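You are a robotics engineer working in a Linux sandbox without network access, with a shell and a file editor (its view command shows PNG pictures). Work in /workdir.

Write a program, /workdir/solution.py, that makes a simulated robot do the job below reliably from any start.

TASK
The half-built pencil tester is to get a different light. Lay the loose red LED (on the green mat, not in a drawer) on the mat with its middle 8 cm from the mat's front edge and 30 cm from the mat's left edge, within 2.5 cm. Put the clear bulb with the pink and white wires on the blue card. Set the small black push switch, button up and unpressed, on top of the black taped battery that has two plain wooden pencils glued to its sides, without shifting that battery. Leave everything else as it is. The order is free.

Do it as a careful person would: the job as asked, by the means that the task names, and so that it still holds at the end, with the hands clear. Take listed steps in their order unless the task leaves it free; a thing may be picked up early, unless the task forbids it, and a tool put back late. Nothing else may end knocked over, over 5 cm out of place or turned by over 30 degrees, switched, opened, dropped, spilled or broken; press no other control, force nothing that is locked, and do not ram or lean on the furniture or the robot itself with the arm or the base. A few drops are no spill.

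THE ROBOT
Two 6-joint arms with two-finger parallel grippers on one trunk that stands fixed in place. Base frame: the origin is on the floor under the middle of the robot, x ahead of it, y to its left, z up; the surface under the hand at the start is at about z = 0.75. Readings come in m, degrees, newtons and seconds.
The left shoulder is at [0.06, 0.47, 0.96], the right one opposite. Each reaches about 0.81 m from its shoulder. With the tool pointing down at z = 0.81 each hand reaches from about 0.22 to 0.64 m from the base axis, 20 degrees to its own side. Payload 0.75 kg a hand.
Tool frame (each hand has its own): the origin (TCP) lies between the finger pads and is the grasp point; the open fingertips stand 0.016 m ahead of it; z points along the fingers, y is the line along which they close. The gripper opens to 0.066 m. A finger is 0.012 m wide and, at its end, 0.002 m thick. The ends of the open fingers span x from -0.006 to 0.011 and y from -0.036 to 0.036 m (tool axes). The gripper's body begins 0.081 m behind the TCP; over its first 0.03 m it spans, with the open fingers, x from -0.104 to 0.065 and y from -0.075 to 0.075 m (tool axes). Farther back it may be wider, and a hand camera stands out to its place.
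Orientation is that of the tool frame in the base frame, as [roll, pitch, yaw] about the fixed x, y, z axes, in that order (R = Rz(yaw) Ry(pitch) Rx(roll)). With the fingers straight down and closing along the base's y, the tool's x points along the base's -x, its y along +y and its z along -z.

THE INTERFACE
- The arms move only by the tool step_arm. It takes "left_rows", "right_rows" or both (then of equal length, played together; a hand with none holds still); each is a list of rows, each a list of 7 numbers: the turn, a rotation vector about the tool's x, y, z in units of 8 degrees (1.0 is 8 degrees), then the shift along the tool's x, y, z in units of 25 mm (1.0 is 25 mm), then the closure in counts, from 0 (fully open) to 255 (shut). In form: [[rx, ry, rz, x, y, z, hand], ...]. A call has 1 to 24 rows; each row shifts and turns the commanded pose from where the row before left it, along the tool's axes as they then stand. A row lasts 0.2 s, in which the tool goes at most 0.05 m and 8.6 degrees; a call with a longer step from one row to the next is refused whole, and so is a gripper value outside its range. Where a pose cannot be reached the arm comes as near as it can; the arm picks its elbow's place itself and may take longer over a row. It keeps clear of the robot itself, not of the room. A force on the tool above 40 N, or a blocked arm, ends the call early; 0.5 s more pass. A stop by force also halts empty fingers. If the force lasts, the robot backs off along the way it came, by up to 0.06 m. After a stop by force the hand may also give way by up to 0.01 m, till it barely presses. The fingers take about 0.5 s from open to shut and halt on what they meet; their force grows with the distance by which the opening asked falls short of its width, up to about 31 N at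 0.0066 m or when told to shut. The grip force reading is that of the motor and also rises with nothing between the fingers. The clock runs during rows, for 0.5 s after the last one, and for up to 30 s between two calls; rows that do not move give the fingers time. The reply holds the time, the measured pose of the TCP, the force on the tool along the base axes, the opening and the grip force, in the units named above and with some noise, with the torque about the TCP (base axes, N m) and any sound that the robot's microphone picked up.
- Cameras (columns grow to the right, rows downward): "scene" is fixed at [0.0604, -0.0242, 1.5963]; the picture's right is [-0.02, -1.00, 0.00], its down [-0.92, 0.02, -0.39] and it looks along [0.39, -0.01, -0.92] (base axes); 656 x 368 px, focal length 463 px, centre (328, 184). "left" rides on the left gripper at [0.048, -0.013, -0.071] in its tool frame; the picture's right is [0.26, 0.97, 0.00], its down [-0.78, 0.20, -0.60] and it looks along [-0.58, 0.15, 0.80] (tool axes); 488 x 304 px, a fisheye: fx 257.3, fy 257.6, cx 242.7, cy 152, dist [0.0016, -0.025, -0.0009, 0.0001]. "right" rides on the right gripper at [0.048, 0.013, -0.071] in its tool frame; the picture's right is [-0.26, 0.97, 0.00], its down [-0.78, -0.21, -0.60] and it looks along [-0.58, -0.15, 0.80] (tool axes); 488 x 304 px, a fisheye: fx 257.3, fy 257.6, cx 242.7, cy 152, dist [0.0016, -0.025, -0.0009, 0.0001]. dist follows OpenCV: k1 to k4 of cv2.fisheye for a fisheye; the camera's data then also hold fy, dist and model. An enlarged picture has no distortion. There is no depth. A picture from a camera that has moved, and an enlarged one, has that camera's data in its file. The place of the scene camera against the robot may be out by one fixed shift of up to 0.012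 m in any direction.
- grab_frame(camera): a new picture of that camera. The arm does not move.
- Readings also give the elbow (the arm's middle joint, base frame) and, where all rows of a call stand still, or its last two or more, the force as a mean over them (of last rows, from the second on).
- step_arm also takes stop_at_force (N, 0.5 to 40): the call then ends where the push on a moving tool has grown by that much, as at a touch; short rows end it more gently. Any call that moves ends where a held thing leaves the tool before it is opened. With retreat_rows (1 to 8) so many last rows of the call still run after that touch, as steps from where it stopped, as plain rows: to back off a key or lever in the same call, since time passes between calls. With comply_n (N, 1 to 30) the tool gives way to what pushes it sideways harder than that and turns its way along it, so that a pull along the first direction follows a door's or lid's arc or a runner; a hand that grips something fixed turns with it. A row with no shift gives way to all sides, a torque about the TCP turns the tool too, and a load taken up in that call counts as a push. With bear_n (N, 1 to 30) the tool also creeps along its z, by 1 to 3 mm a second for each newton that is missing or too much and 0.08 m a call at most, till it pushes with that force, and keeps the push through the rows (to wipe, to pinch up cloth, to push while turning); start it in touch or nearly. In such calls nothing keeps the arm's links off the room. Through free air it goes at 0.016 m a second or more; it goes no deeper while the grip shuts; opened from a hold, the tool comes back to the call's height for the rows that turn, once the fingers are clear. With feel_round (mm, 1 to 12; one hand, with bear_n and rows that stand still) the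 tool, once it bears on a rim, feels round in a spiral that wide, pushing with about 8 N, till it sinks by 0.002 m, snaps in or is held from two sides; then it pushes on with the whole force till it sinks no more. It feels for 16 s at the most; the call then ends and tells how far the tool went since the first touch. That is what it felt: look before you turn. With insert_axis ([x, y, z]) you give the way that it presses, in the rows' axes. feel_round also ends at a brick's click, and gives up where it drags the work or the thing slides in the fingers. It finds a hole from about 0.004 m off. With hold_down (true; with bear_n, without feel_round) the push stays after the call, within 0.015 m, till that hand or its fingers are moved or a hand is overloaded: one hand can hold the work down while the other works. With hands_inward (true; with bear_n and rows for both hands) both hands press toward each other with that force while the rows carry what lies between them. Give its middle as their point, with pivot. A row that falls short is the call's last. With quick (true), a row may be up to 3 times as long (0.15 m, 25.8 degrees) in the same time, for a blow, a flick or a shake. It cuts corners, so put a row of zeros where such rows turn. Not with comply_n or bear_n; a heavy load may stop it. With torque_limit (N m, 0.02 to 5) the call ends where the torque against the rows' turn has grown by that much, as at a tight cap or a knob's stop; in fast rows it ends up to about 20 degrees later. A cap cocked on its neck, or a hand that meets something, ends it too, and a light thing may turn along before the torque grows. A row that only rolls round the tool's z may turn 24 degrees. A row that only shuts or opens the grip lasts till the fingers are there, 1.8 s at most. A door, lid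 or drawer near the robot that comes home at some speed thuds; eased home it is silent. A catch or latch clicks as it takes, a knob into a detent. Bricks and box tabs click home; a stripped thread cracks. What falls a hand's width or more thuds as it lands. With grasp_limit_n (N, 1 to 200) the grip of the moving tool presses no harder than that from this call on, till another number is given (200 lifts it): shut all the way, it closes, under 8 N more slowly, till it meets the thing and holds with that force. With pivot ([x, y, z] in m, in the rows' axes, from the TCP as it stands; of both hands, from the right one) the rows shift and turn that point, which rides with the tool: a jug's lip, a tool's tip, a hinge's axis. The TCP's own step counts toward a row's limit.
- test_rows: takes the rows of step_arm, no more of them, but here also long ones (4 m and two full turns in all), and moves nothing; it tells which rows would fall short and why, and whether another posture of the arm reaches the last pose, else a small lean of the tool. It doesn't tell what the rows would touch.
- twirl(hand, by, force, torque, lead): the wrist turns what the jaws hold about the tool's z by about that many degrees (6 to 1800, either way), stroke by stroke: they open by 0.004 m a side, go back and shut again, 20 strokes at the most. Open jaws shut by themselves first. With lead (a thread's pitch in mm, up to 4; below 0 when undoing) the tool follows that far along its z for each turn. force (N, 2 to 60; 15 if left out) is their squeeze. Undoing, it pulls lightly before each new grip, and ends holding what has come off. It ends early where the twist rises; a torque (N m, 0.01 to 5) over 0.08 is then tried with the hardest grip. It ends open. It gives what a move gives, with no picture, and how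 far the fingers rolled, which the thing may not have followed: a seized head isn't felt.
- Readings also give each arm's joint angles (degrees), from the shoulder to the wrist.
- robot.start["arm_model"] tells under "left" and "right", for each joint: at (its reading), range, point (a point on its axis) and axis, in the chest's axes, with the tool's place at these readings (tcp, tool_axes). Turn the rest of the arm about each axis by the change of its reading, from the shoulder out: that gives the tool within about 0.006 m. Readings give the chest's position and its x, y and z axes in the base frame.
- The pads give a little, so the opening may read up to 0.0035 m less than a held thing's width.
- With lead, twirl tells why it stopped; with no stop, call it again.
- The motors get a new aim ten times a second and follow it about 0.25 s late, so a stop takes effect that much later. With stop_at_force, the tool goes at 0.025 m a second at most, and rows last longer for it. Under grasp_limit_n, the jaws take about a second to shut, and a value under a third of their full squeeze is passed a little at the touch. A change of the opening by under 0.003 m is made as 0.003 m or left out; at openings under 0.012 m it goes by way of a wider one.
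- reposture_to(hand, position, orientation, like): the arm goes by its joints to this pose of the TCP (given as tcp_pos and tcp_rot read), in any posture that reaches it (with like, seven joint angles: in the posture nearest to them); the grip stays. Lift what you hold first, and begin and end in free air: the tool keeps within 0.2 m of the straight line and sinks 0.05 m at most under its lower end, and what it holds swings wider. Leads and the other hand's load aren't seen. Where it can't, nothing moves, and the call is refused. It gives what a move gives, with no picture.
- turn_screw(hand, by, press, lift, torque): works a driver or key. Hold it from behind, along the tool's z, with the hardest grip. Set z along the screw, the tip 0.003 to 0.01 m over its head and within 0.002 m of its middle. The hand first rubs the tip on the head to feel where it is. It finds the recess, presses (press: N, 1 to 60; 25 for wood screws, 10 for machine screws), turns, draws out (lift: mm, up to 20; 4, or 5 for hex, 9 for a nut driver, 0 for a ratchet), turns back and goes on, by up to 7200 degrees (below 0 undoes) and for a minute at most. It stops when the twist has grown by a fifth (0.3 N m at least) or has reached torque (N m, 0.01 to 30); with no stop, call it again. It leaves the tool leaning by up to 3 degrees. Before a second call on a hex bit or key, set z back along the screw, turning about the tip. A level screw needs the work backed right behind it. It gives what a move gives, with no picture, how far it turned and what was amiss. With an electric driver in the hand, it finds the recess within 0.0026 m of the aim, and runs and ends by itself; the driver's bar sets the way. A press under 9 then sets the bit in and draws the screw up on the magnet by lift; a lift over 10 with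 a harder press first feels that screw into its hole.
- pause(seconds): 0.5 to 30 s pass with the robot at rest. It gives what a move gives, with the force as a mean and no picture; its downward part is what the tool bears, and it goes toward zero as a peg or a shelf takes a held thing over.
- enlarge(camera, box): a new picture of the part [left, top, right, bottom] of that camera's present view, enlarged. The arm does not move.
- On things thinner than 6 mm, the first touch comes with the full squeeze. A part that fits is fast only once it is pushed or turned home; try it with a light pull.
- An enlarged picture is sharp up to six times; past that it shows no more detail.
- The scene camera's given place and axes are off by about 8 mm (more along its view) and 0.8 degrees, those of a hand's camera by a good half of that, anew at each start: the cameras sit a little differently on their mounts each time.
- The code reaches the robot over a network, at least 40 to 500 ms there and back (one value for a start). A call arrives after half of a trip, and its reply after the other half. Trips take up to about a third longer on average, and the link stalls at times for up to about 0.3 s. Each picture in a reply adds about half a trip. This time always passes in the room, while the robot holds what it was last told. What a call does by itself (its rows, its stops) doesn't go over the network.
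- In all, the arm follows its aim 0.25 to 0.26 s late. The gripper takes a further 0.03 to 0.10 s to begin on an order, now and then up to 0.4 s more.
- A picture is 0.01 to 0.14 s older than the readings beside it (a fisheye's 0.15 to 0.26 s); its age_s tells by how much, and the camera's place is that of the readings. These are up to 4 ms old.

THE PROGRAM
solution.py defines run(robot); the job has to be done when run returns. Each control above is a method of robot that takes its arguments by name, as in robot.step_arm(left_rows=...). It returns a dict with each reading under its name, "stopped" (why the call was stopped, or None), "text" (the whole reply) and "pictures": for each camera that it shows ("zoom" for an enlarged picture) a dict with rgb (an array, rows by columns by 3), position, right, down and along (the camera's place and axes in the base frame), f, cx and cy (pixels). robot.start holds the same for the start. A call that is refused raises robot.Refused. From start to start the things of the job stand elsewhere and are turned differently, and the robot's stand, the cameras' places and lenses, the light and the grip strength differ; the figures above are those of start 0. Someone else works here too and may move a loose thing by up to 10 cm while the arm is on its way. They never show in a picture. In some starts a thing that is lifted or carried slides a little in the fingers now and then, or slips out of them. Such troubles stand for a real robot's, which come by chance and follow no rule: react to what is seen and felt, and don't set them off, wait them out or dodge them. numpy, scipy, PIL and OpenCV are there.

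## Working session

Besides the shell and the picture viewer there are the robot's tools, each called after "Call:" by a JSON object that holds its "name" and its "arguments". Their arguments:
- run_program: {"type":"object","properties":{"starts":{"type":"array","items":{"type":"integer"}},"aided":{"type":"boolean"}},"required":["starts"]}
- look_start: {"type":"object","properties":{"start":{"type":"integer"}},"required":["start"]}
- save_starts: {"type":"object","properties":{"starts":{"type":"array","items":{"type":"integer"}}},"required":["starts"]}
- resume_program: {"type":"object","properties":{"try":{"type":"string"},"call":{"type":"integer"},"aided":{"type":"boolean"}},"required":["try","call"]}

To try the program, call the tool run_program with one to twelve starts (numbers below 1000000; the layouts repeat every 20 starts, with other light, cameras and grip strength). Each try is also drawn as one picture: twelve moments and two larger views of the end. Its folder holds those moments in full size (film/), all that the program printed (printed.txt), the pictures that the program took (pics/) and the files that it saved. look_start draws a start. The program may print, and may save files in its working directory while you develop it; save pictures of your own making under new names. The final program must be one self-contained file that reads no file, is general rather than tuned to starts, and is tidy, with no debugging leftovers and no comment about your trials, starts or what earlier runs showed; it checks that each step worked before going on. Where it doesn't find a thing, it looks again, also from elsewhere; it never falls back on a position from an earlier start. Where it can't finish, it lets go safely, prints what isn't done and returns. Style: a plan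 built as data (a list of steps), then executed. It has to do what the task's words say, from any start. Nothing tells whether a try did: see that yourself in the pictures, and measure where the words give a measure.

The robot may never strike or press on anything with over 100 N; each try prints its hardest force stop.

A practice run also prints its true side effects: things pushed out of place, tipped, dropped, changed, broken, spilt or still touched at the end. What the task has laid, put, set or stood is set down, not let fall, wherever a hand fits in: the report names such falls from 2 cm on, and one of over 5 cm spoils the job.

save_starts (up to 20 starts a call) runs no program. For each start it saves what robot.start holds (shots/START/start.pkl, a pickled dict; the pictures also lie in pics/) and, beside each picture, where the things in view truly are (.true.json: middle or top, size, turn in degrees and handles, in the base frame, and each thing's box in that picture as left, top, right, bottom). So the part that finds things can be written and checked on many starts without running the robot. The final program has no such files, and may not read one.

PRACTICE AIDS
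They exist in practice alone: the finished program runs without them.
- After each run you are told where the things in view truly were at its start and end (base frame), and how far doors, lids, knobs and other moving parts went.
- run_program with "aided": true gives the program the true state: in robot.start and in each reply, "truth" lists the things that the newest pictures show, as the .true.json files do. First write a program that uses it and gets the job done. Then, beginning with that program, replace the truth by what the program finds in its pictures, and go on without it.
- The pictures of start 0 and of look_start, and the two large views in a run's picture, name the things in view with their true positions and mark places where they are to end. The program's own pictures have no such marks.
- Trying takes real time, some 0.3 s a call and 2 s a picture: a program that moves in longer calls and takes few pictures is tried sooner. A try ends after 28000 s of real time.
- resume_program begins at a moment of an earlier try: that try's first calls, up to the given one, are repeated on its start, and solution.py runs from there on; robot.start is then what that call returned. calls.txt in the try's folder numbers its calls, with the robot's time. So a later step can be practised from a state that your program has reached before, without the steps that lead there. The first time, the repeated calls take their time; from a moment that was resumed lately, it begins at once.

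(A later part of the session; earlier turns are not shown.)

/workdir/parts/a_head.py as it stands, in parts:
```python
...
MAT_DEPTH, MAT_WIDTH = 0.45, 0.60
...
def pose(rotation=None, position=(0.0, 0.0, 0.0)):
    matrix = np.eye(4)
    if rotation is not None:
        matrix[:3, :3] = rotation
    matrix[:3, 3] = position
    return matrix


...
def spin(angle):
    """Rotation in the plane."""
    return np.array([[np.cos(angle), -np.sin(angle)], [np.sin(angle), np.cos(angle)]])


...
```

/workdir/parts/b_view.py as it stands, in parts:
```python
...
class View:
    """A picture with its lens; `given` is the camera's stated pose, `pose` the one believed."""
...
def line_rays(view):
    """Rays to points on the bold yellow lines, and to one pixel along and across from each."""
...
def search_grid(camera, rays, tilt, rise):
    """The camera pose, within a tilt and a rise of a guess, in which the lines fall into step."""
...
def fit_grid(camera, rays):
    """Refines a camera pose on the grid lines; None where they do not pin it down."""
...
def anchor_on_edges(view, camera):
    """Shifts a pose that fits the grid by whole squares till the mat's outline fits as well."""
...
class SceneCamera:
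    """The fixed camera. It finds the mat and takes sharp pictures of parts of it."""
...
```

Call:
{"name": "run_program", "arguments": {"starts": [3,4,6,8,9,10,15,17], "aided": true}}

```text
start 3: the program ran to its end; ended at 136 s after 98 calls; force stops 0; side effects: none; picture: runs/005_start3/film.png
truly, at the start (base frame, m): push switch middle [0.534, -0.058, 0.756], turned -109.0 degrees; taped battery middle [0.477, 0.073, 0.762], turned -81.0 degrees; release card middle [0.37, -0.14, 0.753], turned -90.0 degrees; led middle [0.404, 0.222, 0.756], turned -90.0 degrees; craft mat top [0.424, 0.005, 0.753], turned -90.0 degrees; pencil middle [0.423, -0.24, 0.756], turned -2.0 degrees; pencil middle [0.428, -0.27, 0.756], turned 2.0 degrees; brass wool tin middle [0.47, -0.326, 0.766], turned -90.0 degrees; wire middle [0.505, -0.102, 0.755]; wire middle [0.501, -0.092, 0.754]; wire middle [0.517, 0.159, 0.756]; glued pencil middle [0.46, 0.087, 0.762], turned 9.0 degrees; wire middle [0.469, 0.075, 0.772]; battery clip middle [0.503, 0.077, 0.762], turned -81.0 degrees; glued pencil middle [0.464, 0.053, 0.762], turned 9.0 degrees; finished pencil tester middle [0.491, 0.381, 0.762], turned -15.0 degrees
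truly, at the end (base frame, m): push switch middle [0.534, -0.058, 0.756], turned -109.0 degrees; taped battery middle [0.477, 0.073, 0.762], turned -81.0 degrees; release card middle [0.37, -0.14, 0.753], turned -90.0 degrees; led middle [0.404, 0.222, 0.756], turned -90.0 degrees; craft mat top [0.424, 0.005, 0.753], turned -90.0 degrees; soldering iron middle [0.464, -0.507, 0.784], turned -90.0 degrees; beech block middle [0.453, 0.611, 0.754], turned -103.0 degrees; soldering iron stand middle [0.465, -0.49, 0.773], turned -90.0 degrees; acrylic bar middle [0.487, 0.594, 0.752], turned -88.0 degrees; steel bar middle [0.521, 0.618, 0.752], turned -96.0 degrees; brass wool tin middle [0.47, -0.326, 0.766], turned -90.0 degrees; glass test dish middle [0.495, 0.72, 0.765], turned -90.0 degrees; finished pencil tester middle [0.491, 0.381, 0.762], turned -15.0 degrees; copper strip middle [0.555, 0.6, 0.751], turned -81.0 degrees; pencil middle [0.428, -0.27, 0.756], turned 2.0 degrees; pencil middle [0.423, -0.24, 0.756], turned -2.0 degrees
truly, parts that move: tester button slides from 0 (shut) to 2 (open) mm: -0 at the start, -0 to -0 on the way, -0 at the end
base err [ 8.76066425 -2.73257919  0.        ] [ 0.          0.         -0.72554006] 11

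start 4: the program ran to its end; ended at 110 s after 93 calls; force stops 0; side effects: none; picture: runs/005_start4/film.png
truly, at the start (base frame, m): push switch middle [0.464, -0.111, 0.756], turned -108.0 degrees; taped battery middle [0.427, 0.023, 0.762], turned -81.0 degrees; release card middle [0.32, -0.19, 0.753], turned -90.0 degrees; led middle [0.286, 0.158, 0.756], turned -90.0 degrees; craft mat top [0.374, -0.045, 0.753], turned -90.0 degrees; wire middle [0.419, 0.025, 0.772]; pencil middle [0.373, -0.29, 0.756], turned -2.0 degrees; glued pencil middle [0.41, 0.037, 0.762], turned 9.0 degrees; glued pencil middle [0.414, 0.003, 0.762], turned 9.0 degrees; wire middle [0.467, 0.109, 0.756]; craft mat middle [0.449, -0.045, 0.751], turned -90.0 degrees; pencil middle [0.378, -0.32, 0.756], turned 2.0 degrees; tester button middle [0.439, 0.326, 0.777], slid to -0.0 (shut 0.0, open 0.002); brass wool tin middle [0.42, -0.376, 0.766], turned -90.0 degrees; finished pencil tester middle [0.441, 0.331, 0.762], turned -15.0 degrees; battery meter middle [0.57, 0.335, 0.762], turned -98.0 degrees
truly, at the end (base frame, m): push switch middle [0.464, -0.111, 0.756], turned -108.0 degrees; taped battery middle [0.427, 0.023, 0.762], turned -81.0 degrees; release card middle [0.32, -0.19, 0.753], turned -90.0 degrees; led middle [0.286, 0.158, 0.756], turned -90.0 degrees; craft mat top [0.374, -0.045, 0.753], turned -90.0 degrees; soldering iron middle [0.414, -0.557, 0.784], turned -90.0 degrees; beech block middle [0.403, 0.561, 0.754], turned -103.0 degrees; soldering iron stand middle [0.415, -0.54, 0.773], turned -90.0 degrees; acrylic bar middle [0.437, 0.544, 0.752], turned -88.0 degrees; brass wool tin middle [0.42, -0.376, 0.766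], turned -90.0 degrees; glass test dish middle [0.445, 0.67, 0.765], turned -90.0 degrees; steel bar middle [0.471, 0.568, 0.752], turned -96.0 degrees; pencil middle [0.378, -0.32, 0.756], turned 2.0 degrees; copper strip middle [0.505, 0.55, 0.751], turned -81.0 degrees; water beaker middle [0.44, 0.775, 0.796], turned -90.0 degrees; pencil middle [0.373, -0.29, 0.756], turned -2.0 degrees
truly, parts that move: tester button slides from 0 (shut) to 2 (open) mm: -0 at the start, -0 to -0 on the way, -0 at the end; glue gun trigger slides from 0 (shut) to 10 (open) mm: -0 at the start, -0 to -0 on the way, -0 at the end
base err [-0.94768222 10.69041396  0.        ] [0.         0.         0.22491547] 6

start 6: the program ran to its end; ended at 137 s after 93 calls; force stops 0; side effects: none; picture: runs/005_start6/film.png
truly, at the start (base frame, m): push switch middle [0.512, -0.127, 0.756], turned 3.0 degrees; taped battery middle [0.477, 0.023, 0.762], turned -81.0 degrees; release card middle [0.37, -0.19, 0.753], turned -90.0 degrees; led middle [0.342, 0.107, 0.756], turned -90.0 degrees; craft mat top [0.424, -0.045, 0.753], turned -90.0 degrees; pencil middle [0.423, -0.29, 0.756], turned -2.0 degrees; pencil middle [0.428, -0.32, 0.756], turned 2.0 degrees; brass wool tin middle [0.47, -0.376, 0.766], turned -90.0 degrees; glued pencil middle [0.46, 0.038, 0.762], turned 9.0 degrees; wire middle [0.469, 0.025, 0.772]; craft mat middle [0.499, -0.045, 0.751], turned -90.0 degrees; glued pencil middle [0.464, 0.003, 0.762], turned 9.0 degrees; battery clip middle [0.503, 0.027, 0.762], turned -81.0 degrees; wire middle [0.517, 0.109, 0.756]; finished pencil tester middle [0.491, 0.331, 0.762], turned -15.0 degrees; soldering iron stand middle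 [0.465, -0.54, 0.773], turned -90.0 degrees
truly, at the end (base frame, m): push switch middle [0.512, -0.127, 0.756], turned 3.0 degrees; taped battery middle [0.477, 0.023, 0.762], turned -81.0 degrees; release card middle [0.37, -0.19, 0.753], turned -90.0 degrees; led middle [0.342, 0.107, 0.756], turned -90.0 degrees; craft mat top [0.424, -0.045, 0.753], turned -90.0 degrees; soldering iron middle [0.464, -0.556, 0.784], turned -90.0 degrees; beech block middle [0.453, 0.561, 0.754], turned -103.0 degrees; soldering iron stand middle [0.465, -0.54, 0.773], turned -90.0 degrees; acrylic bar middle [0.487, 0.544, 0.752], turned -88.0 degrees; brass wool tin middle [0.47, -0.376, 0.766], turned -90.0 degrees; pencil middle [0.428, -0.32, 0.756], turned 2.0 degrees; glass test dish middle [0.495, 0.67, 0.765], turned -90.0 degrees; steel bar middle [0.521, 0.568, 0.752], turned -96.0 degrees; pencil middle [0.423, -0.29, 0.756], turned -2.0 degrees; water beaker middle [0.49, 0.775, 0.796], turned -90.0 degrees; copper strip middle [0.555, 0.55, 0.751], turned -81.0 degrees
truly, parts that move: shavings drawer slides from 0 (shut) to 48 (open) mm: -0 at the start, -0 to -0 on the way, -0 at the end
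base err [ 1.06614778e+01 -1.30786641e+01 -1.11022302e-13] [ 0.          0.         -0.27748956] 6

start 8: the program ran to its end; ended at 127 s after 93 calls; force stops 0; side effects: none; picture: runs/005_start8/film.png
truly, at the start (base frame, m): push switch middle [0.534, -0.108, 0.756], turned -109.0 degrees; taped battery middle [0.477, 0.023, 0.762], turned -81.0 degrees; release card middle [0.37, -0.19, 0.753], turned -90.0 degrees; led middle [0.353, 0.176, 0.756], turned -90.0 degrees; craft mat top [0.424, -0.045, 0.753], turned -90.0 degrees; pencil middle [0.423, -0.29, 0.756], turned -2.0 degrees; pencil middle [0.428, -0.32, 0.756], turned 2.0 degrees; glued pencil middle [0.46, 0.037, 0.762], turned 9.0 degrees; wire middle [0.469, 0.025, 0.772]; glued pencil middle [0.464, 0.003, 0.762], turned 9.0 degrees; craft mat middle [0.499, -0.045, 0.751], turned -90.0 degrees; brass wool tin middle [0.47, -0.376, 0.766], turned -90.0 degrees; wire middle [0.517, 0.109, 0.756]; tester button middle [0.489, 0.326, 0.777], slid to -0.0 (shut 0.0, open 0.002); finished pencil tester middle [0.491, 0.331, 0.762], turned -15.0 degrees; soldering iron stand middle [0.465, -0.54, 0.773], turned -90.0 degrees
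truly, at the end (base frame, m): push switch middle [0.534, -0.108, 0.756], turned -109.0 degrees; taped battery middle [0.477, 0.023, 0.762], turned -81.0 degrees; release card middle [0.37, -0.19, 0.753], turned -90.0 degrees; led middle [0.353, 0.176, 0.756], turned -90.0 degrees; craft mat top [0.424, -0.045, 0.753], turned -90.0 degrees; soldering iron middle [0.464, -0.557, 0.784], turned -90.0 degrees; beech block middle [0.453, 0.561, 0.754], turned -103.0 degrees; soldering iron stand middle [0.465, -0.54, 0.773], turned -90.0 degrees; acrylic bar middle [0.487, 0.544, 0.752], turned -88.0 degrees; brass wool tin middle [0.47, -0.376, 0.766], turned -90.0 degrees; glass test dish middle [0.495, 0.67, 0.765], turned -90.0 degrees; pencil middle [0.428, -0.32, 0.756], turned 2.0 degrees; steel bar middle [0.521, 0.568, 0.752], turned -96.0 degrees; pencil middle [0.423, -0.29, 0.756], turned -2.0 degrees; water beaker middle [0.49, 0.775, 0.796], turned -90.0 degrees; copper strip middle [0.555, 0.55, 0.751], turned -81.0 degrees
truly, parts that move: tester button slides from 0 (shut) to 2 (open) mm: -0 at the start, -0 to -0 on the way, -0 at the end
base err [-1.34279206e+01  3.15932804e+00 -1.11022302e-13] [ 0.         0.        -0.3342537] 6

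start 9: the program ran to its end; ended at 127 s after 96 calls; force stops 0; side effects: none; picture: runs/005_start9/film.png
truly, at the start (base frame, m): push switch middle [0.484, -0.058, 0.756], turned -109.0 degrees; taped battery middle [0.427, 0.073, 0.762], turned -81.0 degrees; release card middle [0.32, -0.14, 0.753], turned -90.0 degrees; led middle [0.364, 0.202, 0.756], turned -90.0 degrees; craft mat top [0.374, 0.005, 0.753], turned -90.0 degrees; pencil middle [0.373, -0.24, 0.756], turned -2.0 degrees; push switch button middle [0.484, -0.058, 0.762], slid to -0.0 (shut 0.0, open 0.002); pencil middle [0.378, -0.27, 0.756], turned 2.0 degrees; wire middle [0.467, 0.159, 0.756]; wire middle [0.419, 0.075, 0.772]; glued pencil middle [0.41, 0.087, 0.762], turned 9.0 degrees; craft mat middle [0.449, 0.005, 0.751], turned -90.0 degrees; wire middle [0.516, -0.037, 0.754]; wire middle [0.511, -0.027, 0.755]; battery clip middle [0.453, 0.077, 0.762], turned -81.0 degrees; brass wool tin middle [0.42, -0.326, 0.766], turned -90.0 degrees
truly, at the end (base frame, m): push switch middle [0.484, -0.058, 0.756], turned -109.0 degrees; taped battery middle [0.427, 0.073, 0.762], turned -81.0 degrees; release card middle [0.32, -0.14, 0.753], turned -90.0 degrees; led middle [0.364, 0.202, 0.756], turned -90.0 degrees; craft mat top [0.374, 0.005, 0.753], turned -90.0 degrees; soldering iron middle [0.414, -0.507, 0.784], turned -90.0 degrees; beech block middle [0.403, 0.611, 0.754], turned -103.0 degrees; soldering iron stand middle [0.415, -0.49, 0.773], turned -90.0 degrees; acrylic bar middle [0.437, 0.594, 0.752], turned -88.0 degrees; steel bar middle [0.471, 0.618, 0.752], turned -96.0 degrees; glass test dish middle [0.445, 0.72, 0.765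], turned -90.0 degrees; finished pencil tester middle [0.441, 0.381, 0.762], turned -15.0 degrees; copper strip middle [0.505, 0.6, 0.751], turned -81.0 degrees; brass wool tin middle [0.42, -0.326, 0.766], turned -90.0 degrees; pencil middle [0.378, -0.27, 0.756], turned 2.0 degrees; water beaker middle [0.44, 0.825, 0.796], turned -90.0 degrees
truly, parts that move: push switch button slides from 0 (shut) to 2 (open) mm: -0 at the start, -0 to -0 on the way, -0 at the end
base err [-0.24966197  9.27408397  0.        ] [ 0.          0.         -0.46829561] 9

start 10: the program ran to its end; ended at 110 s after 95 calls; force stops 0; side effects: none; picture: runs/005_start10/film.png
truly, at the start (base frame, m): push switch middle [0.453, -0.059, 0.756], turned 111.0 degrees; taped battery middle [0.427, 0.073, 0.762], turned -81.0 degrees; release card middle [0.32, -0.14, 0.753], turned -90.0 degrees; led middle [0.311, 0.189, 0.756], turned -90.0 degrees; craft mat top [0.374, 0.005, 0.753], turned -90.0 degrees; pencil middle [0.373, -0.24, 0.756], turned -2.0 degrees; pencil middle [0.378, -0.27, 0.756], turned 2.0 degrees; wire middle [0.419, 0.075, 0.772]; glued pencil middle [0.41, 0.087, 0.762], turned 9.0 degrees; glued pencil middle [0.414, 0.053, 0.762], turned 9.0 degrees; brass wool tin middle [0.42, -0.326, 0.766], turned -90.0 degrees; battery clip middle [0.453, 0.077, 0.762], turned -81.0 degrees; wire middle [0.467, 0.159, 0.756]; craft mat middle [0.449, 0.005, 0.751], turned -90.0 degrees; finished pencil tester middle [0.441, 0.381, 0.762], turned -15.0 degrees; soldering iron stand middle [0.415, -0.49, 0.773], turned -90.0 degrees
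truly, at the end (base frame, m): push switch middle [0.453, -0.059, 0.756], turned 111.0 degrees; taped battery middle [0.427, 0.073, 0.762], turned -81.0 degrees; release card middle [0.32, -0.14, 0.753], turned -90.0 degrees; led middle [0.311, 0.189, 0.756], turned -90.0 degrees; craft mat top [0.374, 0.005, 0.753], turned -90.0 degrees; soldering iron middle [0.414, -0.507, 0.784], turned -90.0 degrees; beech block middle [0.403, 0.611, 0.754], turned -103.0 degrees; soldering iron stand middle [0.415, -0.49, 0.773], turned -90.0 degrees; acrylic bar middle [0.437, 0.594, 0.752], turned -88.0 degrees; steel bar middle [0.471, 0.618, 0.752], turned -96.0 degrees; glass test dish middle [0.445, 0.72, 0.765], turned -90.0 degrees; brass wool tin middle [0.42, -0.326, 0.766], turned -90.0 degrees; finished pencil tester middle [0.441, 0.381, 0.762], turned -15.0 degrees; pencil middle [0.378, -0.27, 0.756], turned 2.0 degrees; water beaker middle [0.44, 0.825, 0.796], turned -90.0 degrees; pencil middle [0.373, -0.24, 0.756], turned -2.0 degrees
truly, parts that move: glue gun trigger slides from 0 (shut) to 10 (open) mm: -0 at the start, -0 to -0 on the way, -0 at the end
base err [0.95109371 8.07434682 0.        ] [ 0.          0.         -0.81467726] 8

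start 15: the program crashed; ended at 56 s after 49 calls; force stops 0; side effects: none; picture: runs/005_start15/film.png
truly, at the start (base frame, m): push switch middle [0.461, -0.073, 0.756], turned -156.0 degrees; taped battery middle [0.427, 0.073, 0.762], turned -81.0 degrees; release card middle [0.32, -0.14, 0.753], turned -90.0 degrees; led middle [0.296, 0.118, 0.756], turned -90.0 degrees; craft mat top [0.374, 0.005, 0.753], turned -90.0 degrees; pencil middle [0.373, -0.24, 0.756], turned -2.0 degrees; wire middle [0.419, 0.075, 0.772]; glued pencil middle [0.41, 0.087, 0.762], turned 9.0 degrees; glued pencil middle [0.414, 0.053, 0.762], turned 9.0 degrees; pencil middle [0.378, -0.27, 0.756], turned 2.0 degrees; battery clip middle [0.453, 0.077, 0.762], turned -81.0 degrees; wire middle [0.467, 0.159, 0.756]; brass wool tin middle [0.42, -0.325, 0.766], turned -90.0 degrees; craft mat middle [0.449, 0.005, 0.751], turned -90.0 degrees; finished pencil tester middle [0.441, 0.381, 0.762], turned -15.0 degrees; soldering iron stand middle [0.415, -0.49, 0.773], turned -90.0 degrees
truly, at the end (base frame, m): push switch middle [0.461, -0.073, 0.756], turned -156.0 degrees; taped battery middle [0.427, 0.073, 0.762], turned -81.0 degrees; release card middle [0.32, -0.14, 0.753], turned -90.0 degrees; led middle [0.296, 0.118, 0.756], turned -90.0 degrees; craft mat top [0.374, 0.005, 0.753], turned -90.0 degrees; battery clip middle [0.453, 0.077, 0.762], turned -81.0 degrees; wire middle [0.419, 0.075, 0.772]; craft mat middle [0.449, 0.005, 0.751], turned -90.0 degrees; glued pencil middle [0.414, 0.053, 0.762], turned 9.0 degrees; glued pencil middle [0.41, 0.087, 0.762], turned 9.0 degrees; wire middle [0.467, 0.159, 0.756]; soldering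 iron middle [0.414, -0.507, 0.784], turned -90.0 degrees; soldering iron stand middle [0.415, -0.49, 0.773], turned -90.0 degrees; brass wool tin middle [0.42, -0.325, 0.766], turned -90.0 degrees; pencil middle [0.373, -0.24, 0.756], turned -2.0 degrees; pencil middle [0.378, -0.27, 0.756], turned 2.0 degrees
base err [1.54791458 4.2912875  0.        ] [0.         0.         0.02699387] 6
Traceback (most recent call last):
  File "solution.py", line 572, in run
    h.swing(lifted(G,0.1));h.park()
    ~~~~~~~^^^^^^^^^^^^^^^
  File "solution.py", line 466, in swing
    raise Trouble(f"the {self.side} arm cannot reach there")
<run_path>.Trouble: the left arm cannot reach there

start 17: the program ran to its end; ended at 133 s after 93 calls; force stops 0; side effects: none; picture: runs/005_start17/film.png
truly, at the start (base frame, m): push switch middle [0.456, -0.068, 0.756], turned -167.0 degrees; taped battery middle [0.427, 0.073, 0.762], turned -81.0 degrees; release card middle [0.32, -0.14, 0.753], turned -90.0 degrees; led middle [0.326, 0.248, 0.756], turned -90.0 degrees; craft mat top [0.374, 0.005, 0.753], turned -90.0 degrees; wire middle [0.419, 0.075, 0.772]; glued pencil middle [0.41, 0.088, 0.762], turned 9.0 degrees; wire middle [0.467, 0.159, 0.756]; battery clip middle [0.453, 0.077, 0.762], turned -81.0 degrees; glued pencil middle [0.414, 0.053, 0.762], turned 9.0 degrees; craft mat middle [0.449, 0.005, 0.751], turned -90.0 degrees; tester button middle [0.439, 0.376, 0.777], slid to -0.0 (shut 0.0, open 0.002); finished pencil tester middle [0.441, 0.381, 0.762], turned -15.0 degrees; push switch button middle [0.456, -0.068, 0.762], slid to -0.0 (shut 0.0, open 0.002); pencil middle [0.373, -0.24, 0.756], turned -2.0 degrees; pencil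 middle [0.378, -0.27, 0.756], turned 2.0 degrees
truly, at the end (base frame, m): push switch middle [0.456, -0.068, 0.756], turned -167.0 degrees; taped battery middle [0.427, 0.073, 0.762], turned -81.0 degrees; release card middle [0.32, -0.14, 0.753], turned -90.0 degrees; led middle [0.326, 0.248, 0.756], turned -90.0 degrees; craft mat top [0.374, 0.005, 0.753], turned -90.0 degrees; soldering iron middle [0.414, -0.506, 0.784], turned -90.0 degrees; beech block middle [0.403, 0.611, 0.754], turned -103.0 degrees; soldering iron stand middle [0.415, -0.49, 0.773], turned -90.0 degrees; acrylic bar middle [0.437, 0.594, 0.752], turned -88.0 degrees; steel bar middle [0.471, 0.618, 0.752], turned -96.0 degrees; glass test dish middle [0.445, 0.72, 0.765], turned -90.0 degrees; brass wool tin middle [0.42, -0.326, 0.766], turned -90.0 degrees; copper strip middle [0.505, 0.6, 0.751], turned -81.0 degrees; finished pencil tester middle [0.441, 0.381, 0.762], turned -15.0 degrees; pencil middle [0.378, -0.27, 0.756], turned 2.0 degrees; water beaker middle [0.44, 0.825, 0.796], turned -90.0 degrees
truly, parts that move: tester button slides from 0 (shut) to 2 (open) mm: -0 at the start, -0 to -0 on the way, -0 at the end; push switch button slides from 0 (shut) to 2 (open) mm: -0 at the start, -0 to -0 on the way, -0 at the end
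base err [6.86376419 6.57836634 0.        ] [ 0.          0.         -0.11289422] 6
```

```bash
cd /workdir; tail -n 3 runs/005_*/printed.txt
```

```text
==> runs/005_start10/printed.txt <==
base err [0.95109371 8.07434682 0.        ] [ 0.          0.         -0.81467726] 8

==> runs/005_start15/printed.txt <==
  File "solution.py", line 466, in swing
    raise Trouble(f"the {self.side} arm cannot reach there")
<run_path>.Trouble: the left arm cannot reach there

==> runs/005_start17/printed.txt <==
base err [6.86376419 6.57836634 0.        ] [ 0.          0.         -0.11289422] 6

==> runs/005_start3/printed.txt <==
base err [ 8.76066425 -2.73257919  0.        ] [ 0.          0.         -0.72554006] 11

==> runs/005_start4/printed.txt <==
base err [-0.94768222 10.69041396  0.        ] [0.         0.         0.22491547] 6

==> runs/005_start6/printed.txt <==
base err [ 1.06614778e+01 -1.30786641e+01 -1.11022302e-13] [ 0.          0.         -0.27748956] 6

==> runs/005_start8/printed.txt <==
base err [-1.34279206e+01  3.15932804e+00 -1.11022302e-13] [ 0.         0.        -0.3342537] 6

==> runs/005_start9/printed.txt <==
base err [-0.24966197  9.27408397  0.        ] [ 0.          0.         -0.46829561] 9
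```

```bash
cd /workdir; cat > dev/fr2.py <<'E'
import pickle,glob,numpy as np
np.set_printoptions(precision=2,suppress=True,linewidth=200)
R=[]
for i,f in enumerate(sorted(glob.glob('runs/005_*/log.pkl'))):
    for (s,n,aim,prev,j1,j2,F,pts,axes,rd) in pickle.load(open(f,'rb'))['fr']:
        P=np.einsum("nij,nj->ni",F[:-1,:3,:3],pts)+F[:-1,:3,3];A=np.einsum("nij,nj->ni",F[:-1,:3,:3],axes)
        lev=lambda j,p: np.cross(p-P[j],[0,0,-1])@A[j]
        R.append(dict(id=2*i+(s=='left'),n=n,lag=np.degrees(aim-j1),creep=np.degrees(j2-j1),s=np.sign(j1-prev),
          g=np.array([[lev(j,P[2]),lev(j,P[4]),lev(j,rd[:3,3])] for j in range(6)])))
id=np.array([r['id'] for r in R]);n=np.array([r['n'] for r in R]);lag=np.array([r['lag'] for r in R]);S=np.array([r['s'] for r in R]);g=np.array([r['g'] for r in R]);cr=np.array([r['creep'] for r in R])
for j in range(6):
    for s in(-1,1):
        m=S[:,j]==s
        X=np.column_stack([np.ones(m.sum()),n[m]==1]+([g[m,j,1]-g[:,j,1].mean()] if j in(1,2) else [])+([g[m,j,2]-g[m,j,1]] if j in(1,2,3,4) else []))
        c=np.linalg.lstsq(X,lag[m,j],rcond=None)[0];r=lag[m,j]-X@c
        per=np.array([r[id[m]==k].mean() for k in np.unique(id)])
        r2=r-per[np.searchsorted(np.unique(id),id[m])]
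        print(j,s,c,'gmean %.2f sd %.2f within %.2f creep %.2f'%(g[:,j,1].mean(),r.std(),r2.std(),cr[m,j].mean()),per if j in (1,2) else '')
E
python3 dev/fr2.py
```

```text
0 -1 [-0.16  0.01] gmean 0.00 sd 0.09 within 0.08 creep -0.03 
0 1 [0.14 0.02] gmean 0.00 sd 0.11 within 0.10 creep 0.03 
1 -1 [-2.75 -0.   -4.43 -2.6 ] gmean 0.51 sd 0.21 within 0.18 creep -0.10 [ 0.1   0.09 -0.    0.09  0.06 -0.05  0.12 -0.08  0.12 -0.14 -0.   -0.15 -0.04 -0.11]
1 1 [-0.3   0.11 -1.16 -1.46] gmean 0.51 sd 0.21 within 0.19 creep 0.08 [-0.   -0.01 -0.06 -0.06 -0.02 -0.1  -0.05  0.27 -0.09  0.05  0.04 -0.01  0.07 -0.03]
2 -1 [-0.7  -0.16 -0.06  5.94] gmean 0.28 sd 0.40 within 0.38 creep -0.10 [ 0.01 -0.19  0.1  -0.1  -0.04  0.1  -0.15 -0.25  0.02  0.08  0.11  0.08  0.14  0.1 ]
2 1 [ 0.04  0.04 -2.5   0.96] gmean 0.28 sd 0.31 within 0.30 creep 0.10 [-0.12 -0.17  0.08  0.05  0.09  0.12 -0.04 -0.19  0.1  -0.04 -0.01  0.09  0.01  0.04]
3 -1 [-0.14 -0.08 -1.49] gmean 0.00 sd 0.13 within 0.12 creep -0.04 
3 1 [ 0.18  0.04 -2.8 ] gmean 0.00 sd 0.12 within 0.11 creep 0.04 
4 -1 [-0.22 -0.06 -4.19] gmean 0.00 sd 0.26 within 0.24 creep -0.08 
4 1 [ 0.19  0.14 -1.98] gmean 0.00 sd 0.24 within 0.23 creep 0.07 
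5 -1 [-0.17 -0.04] gmean 0.00 sd 0.17 within 0.15 creep -0.04 
5 1 [0.15 0.05] gmean 0.00 sd 0.18 within 0.17 creep 0.03 
```

```bash
cd /workdir; cat > dev/load.py <<'E'
import json,glob,numpy as np,os,sys
from PIL import Image
def pic(f):
    d=json.load(open(f[:-4]+'.json'));d={k:(np.array(v) if isinstance(v,list) else v) for k,v in d.items()}
    d['rgb']=np.array(Image.open(f).convert('RGB'));return d
class Replay:
    def __init__(s,run):
        s.f=[f for f in sorted(glob.glob(run+'/pics/*.png')) if not os.path.basename(f).startswith('000')]
    def grab_frame(s,camera): return {'pictures':{camera:pic(s.f.pop(0))}}
    def enlarge(s,camera,box): return {'pictures':{'zoom':pic(s.f.pop(0))}}
def lib():
    import types
    m=types.ModuleType('m');sys.modules['m']=m
    exec(''.join(open(f).read() for f in sorted(glob.glob('/workdir/parts/*.py'))),m.__dict__);return m
def truth(s):
    th={}
    for c in ['scene','left','right']:
        for t in json.load(open(f'/workdir/shots/{s%20}/pics/000_{c}.true.json'))['things']:
            th.setdefault(t['name']+(' top' if 'top' in t else ''),t)
    m=th['craft mat top']['top'];org=np.array([m[0]+0.075-0.225,m[1]+0.3,0.753])
    return {k:(np.array(t['centre'])-org,t.get('yaw')) for k,t in th.items() if 'centre' in t},org
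E
cat > parts/d_map.py <<'E'
# ---------------------------------------------------------------- finding the things

class Map:
    """Pictures from one camera position, laid flat on the mat. Rows run along x, columns along y."""

    def __init__(self, views, low=(0.0, -MAT_WIDTH), high=(MAT_DEPTH, 0.0), cell=0.0005):
        self.low, self.cell, self.eye = np.array(low), cell, views[0].pose[:3, 3]
        axes = [np.arange(a, b, cell) for a, b in zip(low, high)]
        self.points = np.stack(np.meshgrid(*axes, [0.0], indexing="ij"), -1)[:, :, 0]
        self.rgb = np.zeros((*self.points.shape[:2], 3), np.uint8)
        self.seen = np.zeros(self.points.shape[:2], bool)
        for view in views:
            pixels = view.pixels(self.points).astype(np.float32)
            inside = ((pixels >= 1) & (pixels <= view.size - 2)).all(-1)
            self.rgb[inside] = cv2.remap(view.rgb, pixels, None, cv2.INTER_LINEAR)[inside]
            self.seen |= inside
E
cat > dev/t4.py <<'E'
import sys,pickle;sys.path.insert(0,'dev')
from load import *
L=lib();ims=[];D={}
for run in sorted(glob.glob('runs/00[45]_*')):
    s=int(run.split('start')[1]);sc=L.SceneCamera(Replay(run));T,org=truth(s)
    D[s]=[v.__dict__ for v in sc.first_tiles]
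    c=np.array([0.245,-0.33]) if s!=5 else np.array([0.245,-0.27])
    m=L.Map(sc.first_tiles,c-[0.075,0.12],c+[0.075,0.14],0.0004)
    ims.append(m.rgb[::-1,::-1][:375,:650])
pickle.dump(D,open('dev/tiles.pkl','wb'));print(list(D))
Image.fromarray(np.vstack([np.hstack(ims[i:i+3]) for i in(0,3,6)])).save('v/a.png')
E
python3 dev/t4.py
```

```text
[1, 5, 10, 15, 17, 3, 4, 6, 8, 9]
```

View /workdir/v/a.png

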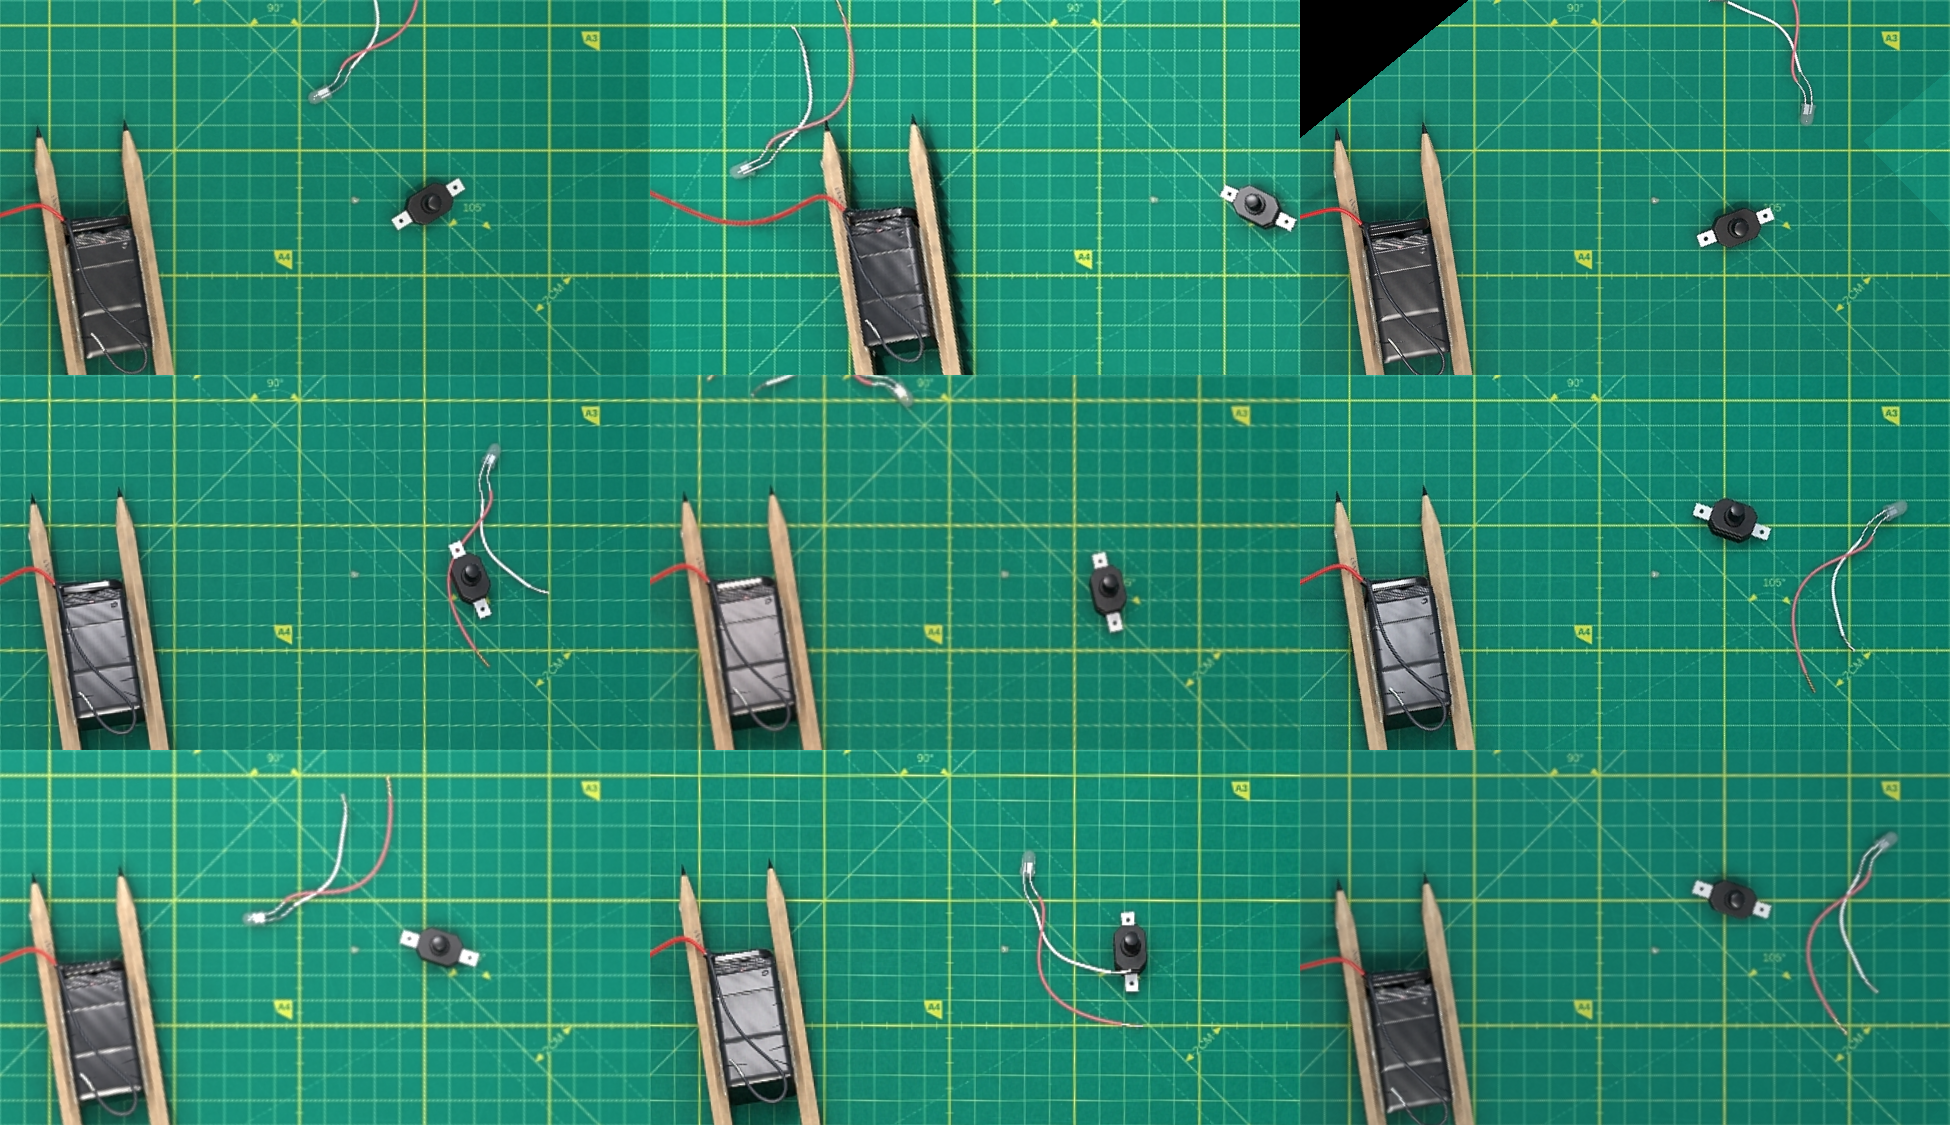

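```bash
cd /workdir; cat > dev/t5.py <<'E'
import sys,pickle;sys.path.insert(0,'dev')
from load import *
import cv2
L=lib();T,org=truth(0);P='runs/002_start0/pics/'
B=L.pose(position=-org)
def fit(f,tilt):
    v=L.View(pic(P+f));r=L.line_rays(v);v.pose=L.fit_grid(L.search_grid(B@v.given,r,np.radians(tilt),0.02),r);return v
def zoom(w,f):
    z=L.View(pic(P+f));z.pose=w.pose@np.linalg.inv(w.given)@z.given;return z
a=zoom(fit('012_right.png',9),'013_zoom.png');b=fit('005_zoom.png',1)
c=zoom(fit('008_right.png',9),'009_zoom.png');d=zoom(fit('020_left.png',9),'021_zoom.png');e=fit('006_zoom.png',1)
def crop(v,c,yaw,x0,x1,y0,y1,z,res=0.0001):
    X,Y=np.meshgrid(np.arange(x0,x1,res),np.arange(y1,y0,-res));p=np.stack([X,Y],-1)@L.spin(np.radians(yaw)).T+c[:2]
    im=cv2.remap(v.rgb,v.pixels(np.dstack([p,np.full_like(X,z)])).astype(np.float32),None,cv2.INTER_CUBIC)
    for x in np.arange(np.ceil(x0*100),x1*100):
        for y in np.arange(np.ceil(y0*100),y1*100): cv2.drawMarker(im,(int(round((x/100-x0)/res)),int(round((y1-y/100)/res))),(255,0,255) if x or y else (0,0,255),cv2.MARKER_CROSS,7)
    print(L.spin(-np.radians(yaw))@(v.pose[:2,3]-c[:2])/v.pose[2,3],im.shape)
    return im
w=np.array([0.524,-0.166,0])-org;s=T['push switch'][0];l=T['led'][0]
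r1=np.hstack([crop(v,w,34,-0.075,0.015,-0.015,0.035,0.001) for v in(a,b)])
r2=np.hstack([crop(c,s,-63,-0.02,0.02,-0.018,0.018,0.0),crop(b,s,-63,-0.02,0.02,-0.018,0.018,0.0),crop(d,l,-90,-0.021,0.021,-0.018,0.018,0.0025),crop(e,T['taped battery'][0],9,-0.03,0.03,-0.018,0.018,0.018)])
Image.fromarray(np.vstack([r1[:,:1800],r2[:,:1800]])).save('v/a.png')
E
python3 dev/t5.py
```

```text
[-0.51588446  0.12507803] (500, 900, 3)Traceback (most recent call last):
  File "/workdir/dev/t5.py", line 20, in <module>
    r1=np.hstack([crop(v,w,34,-0.075,0.015,-0.015,0.035,0.001) for v in(a,b)])
                  ~~~~^^^^^^^^^^^^^^^^^^^^^^^^^^^^^^^^^^^^^^^^
  File "/workdir/dev/t5.py", line 14, in crop
    im=cv2.remap(v.rgb,v.pixels(np.dstack([p,np.full_like(X,z)])).astype(np.float32),None,cv2.INTER_CUBIC)
                       ~~~~~~~~^^^^^^^^^^^^^^^^^^^^^^^^^^^^^^^^^^
  File "<string>", line 104, in pixels
TypeError: 'NoneType' object is not subscriptable
```

View /workdir/v/a.png

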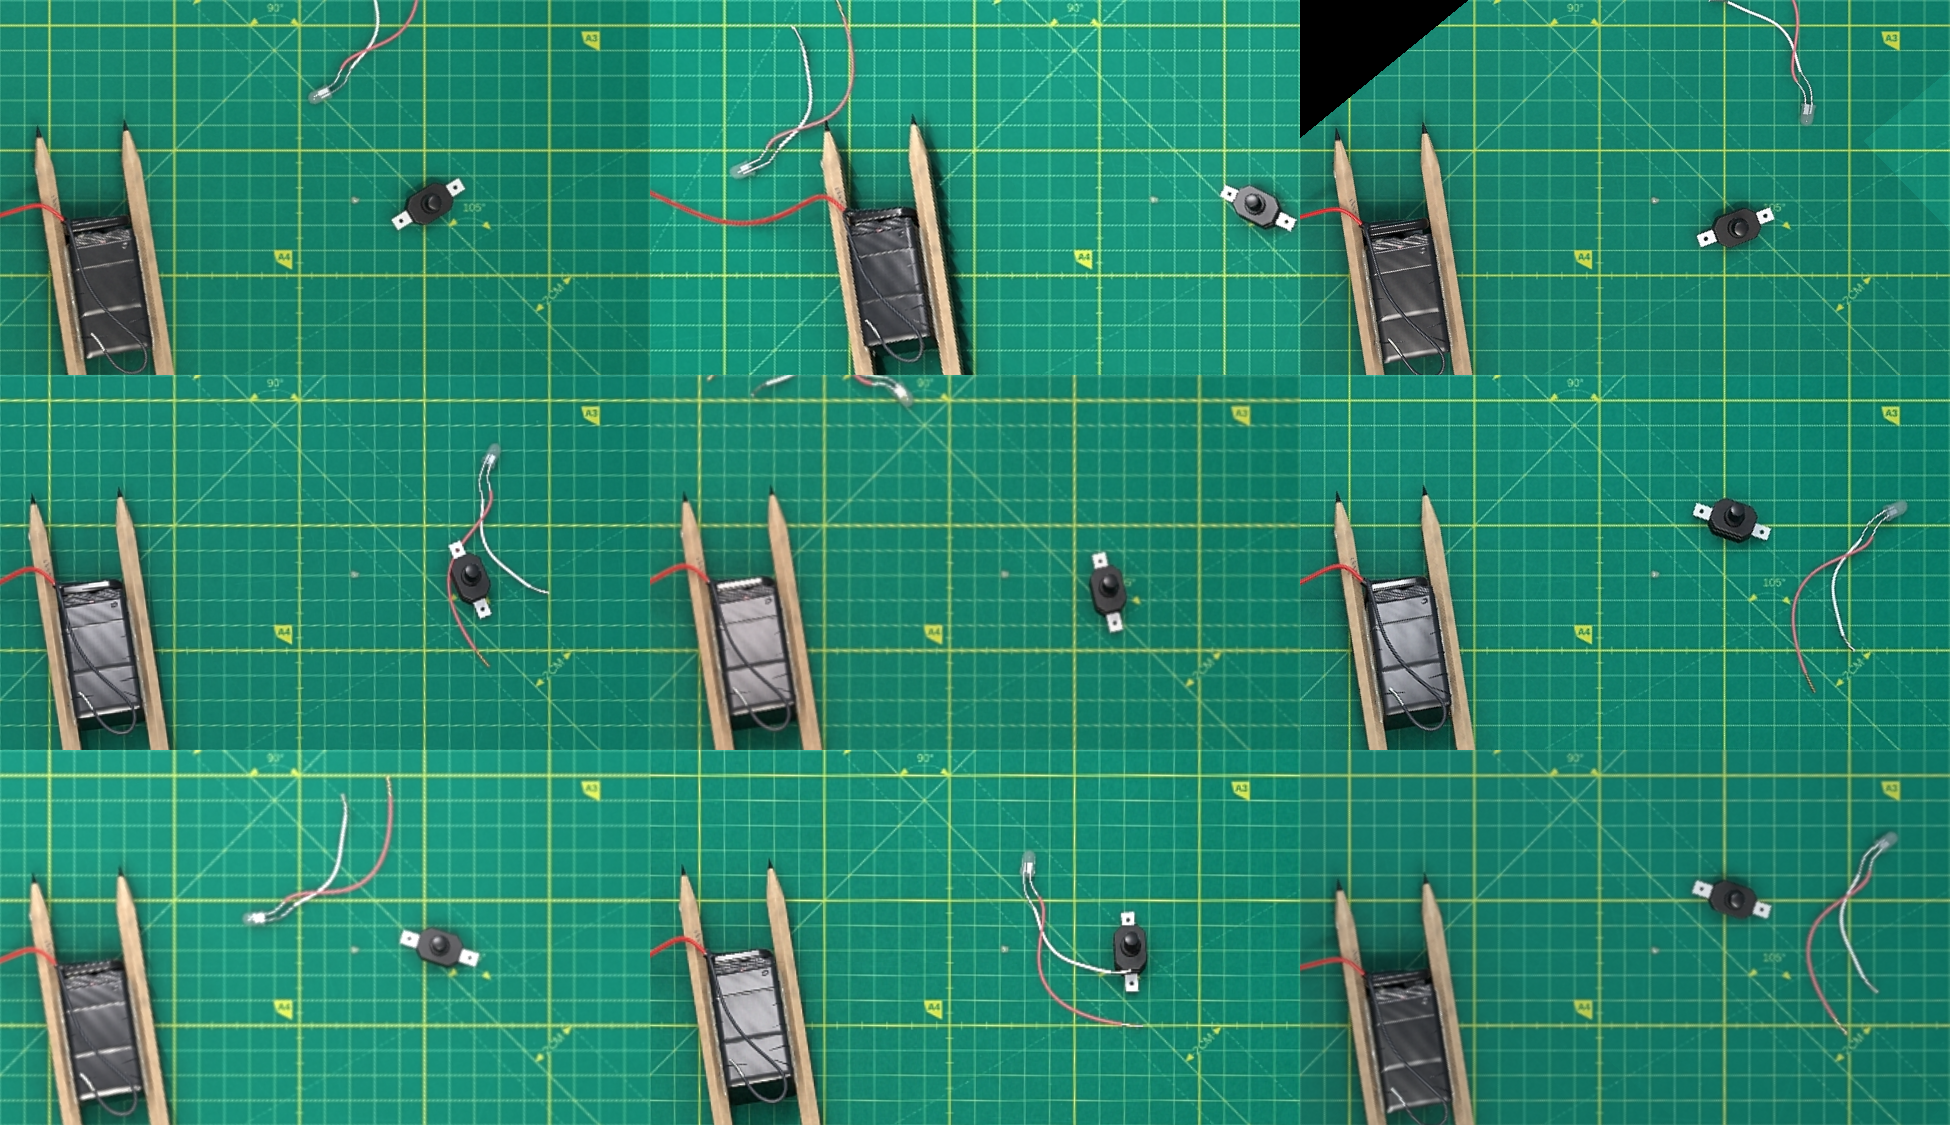

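```bash
cd /workdir; rm v/a.png; python3 - <<'E'
s=open('dev/t5.py').read()
s=s.replace("b=fit('005_zoom.png',1)","Z=[L.View(pic(P+f'00{i}_zoom.png')) for i in(4,5,6)];r=np.concatenate([L.line_rays(z) for z in Z],1);cam=L.anchor_on_edges(L.View(pic(P+'003_scene.png')),L.fit_grid(L.search_grid(B@Z[0].given,r,0.03,0.03),r));b=Z[1];b.pose=cam")
s=s.replace("e=fit('006_zoom.png',1)","e=Z[2];e.pose=cam").replace("-0.075,0.015,-0.015,0.035","-0.075,0.015,-0.045,0.01").replace("w,34,","w,124,")
open('dev/t5.py','w').write(s)
E
python3 dev/t5.py
```

```text
Traceback (most recent call last):
  File "/workdir/dev/t5.py", line 10, in <module>
    a=zoom(fit('012_right.png',9),'013_zoom.png');Z=[L.View(pic(P+f'00{i}_zoom.png')) for i in(4,5,6)];r=np.concatenate([L.line_rays(z) for z in Z],1);cam=L.anchor_on_edges(L.View(pic(P+'003_scene.png')),L.fit_grid(L.search_grid(B@Z[0].given,r,0.03,0.03),r));b=Z[1];b.pose=cam
                                                                                                                                                           ~~~~~~~~~~~~~~~~~^^^^^^^^^^^^^^^^^^^^^^^^^^^^^^^^^^^^^^^^^^^^^^^^^^^^^^^^^^^^^^^^^^^^^^^^^^^^^^^^^^^^^^
  File "<string>", line 204, in anchor_on_edges
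  File "<string>", line 76, in hit_plane
TypeError: 'NoneType' object is not subscriptable
```

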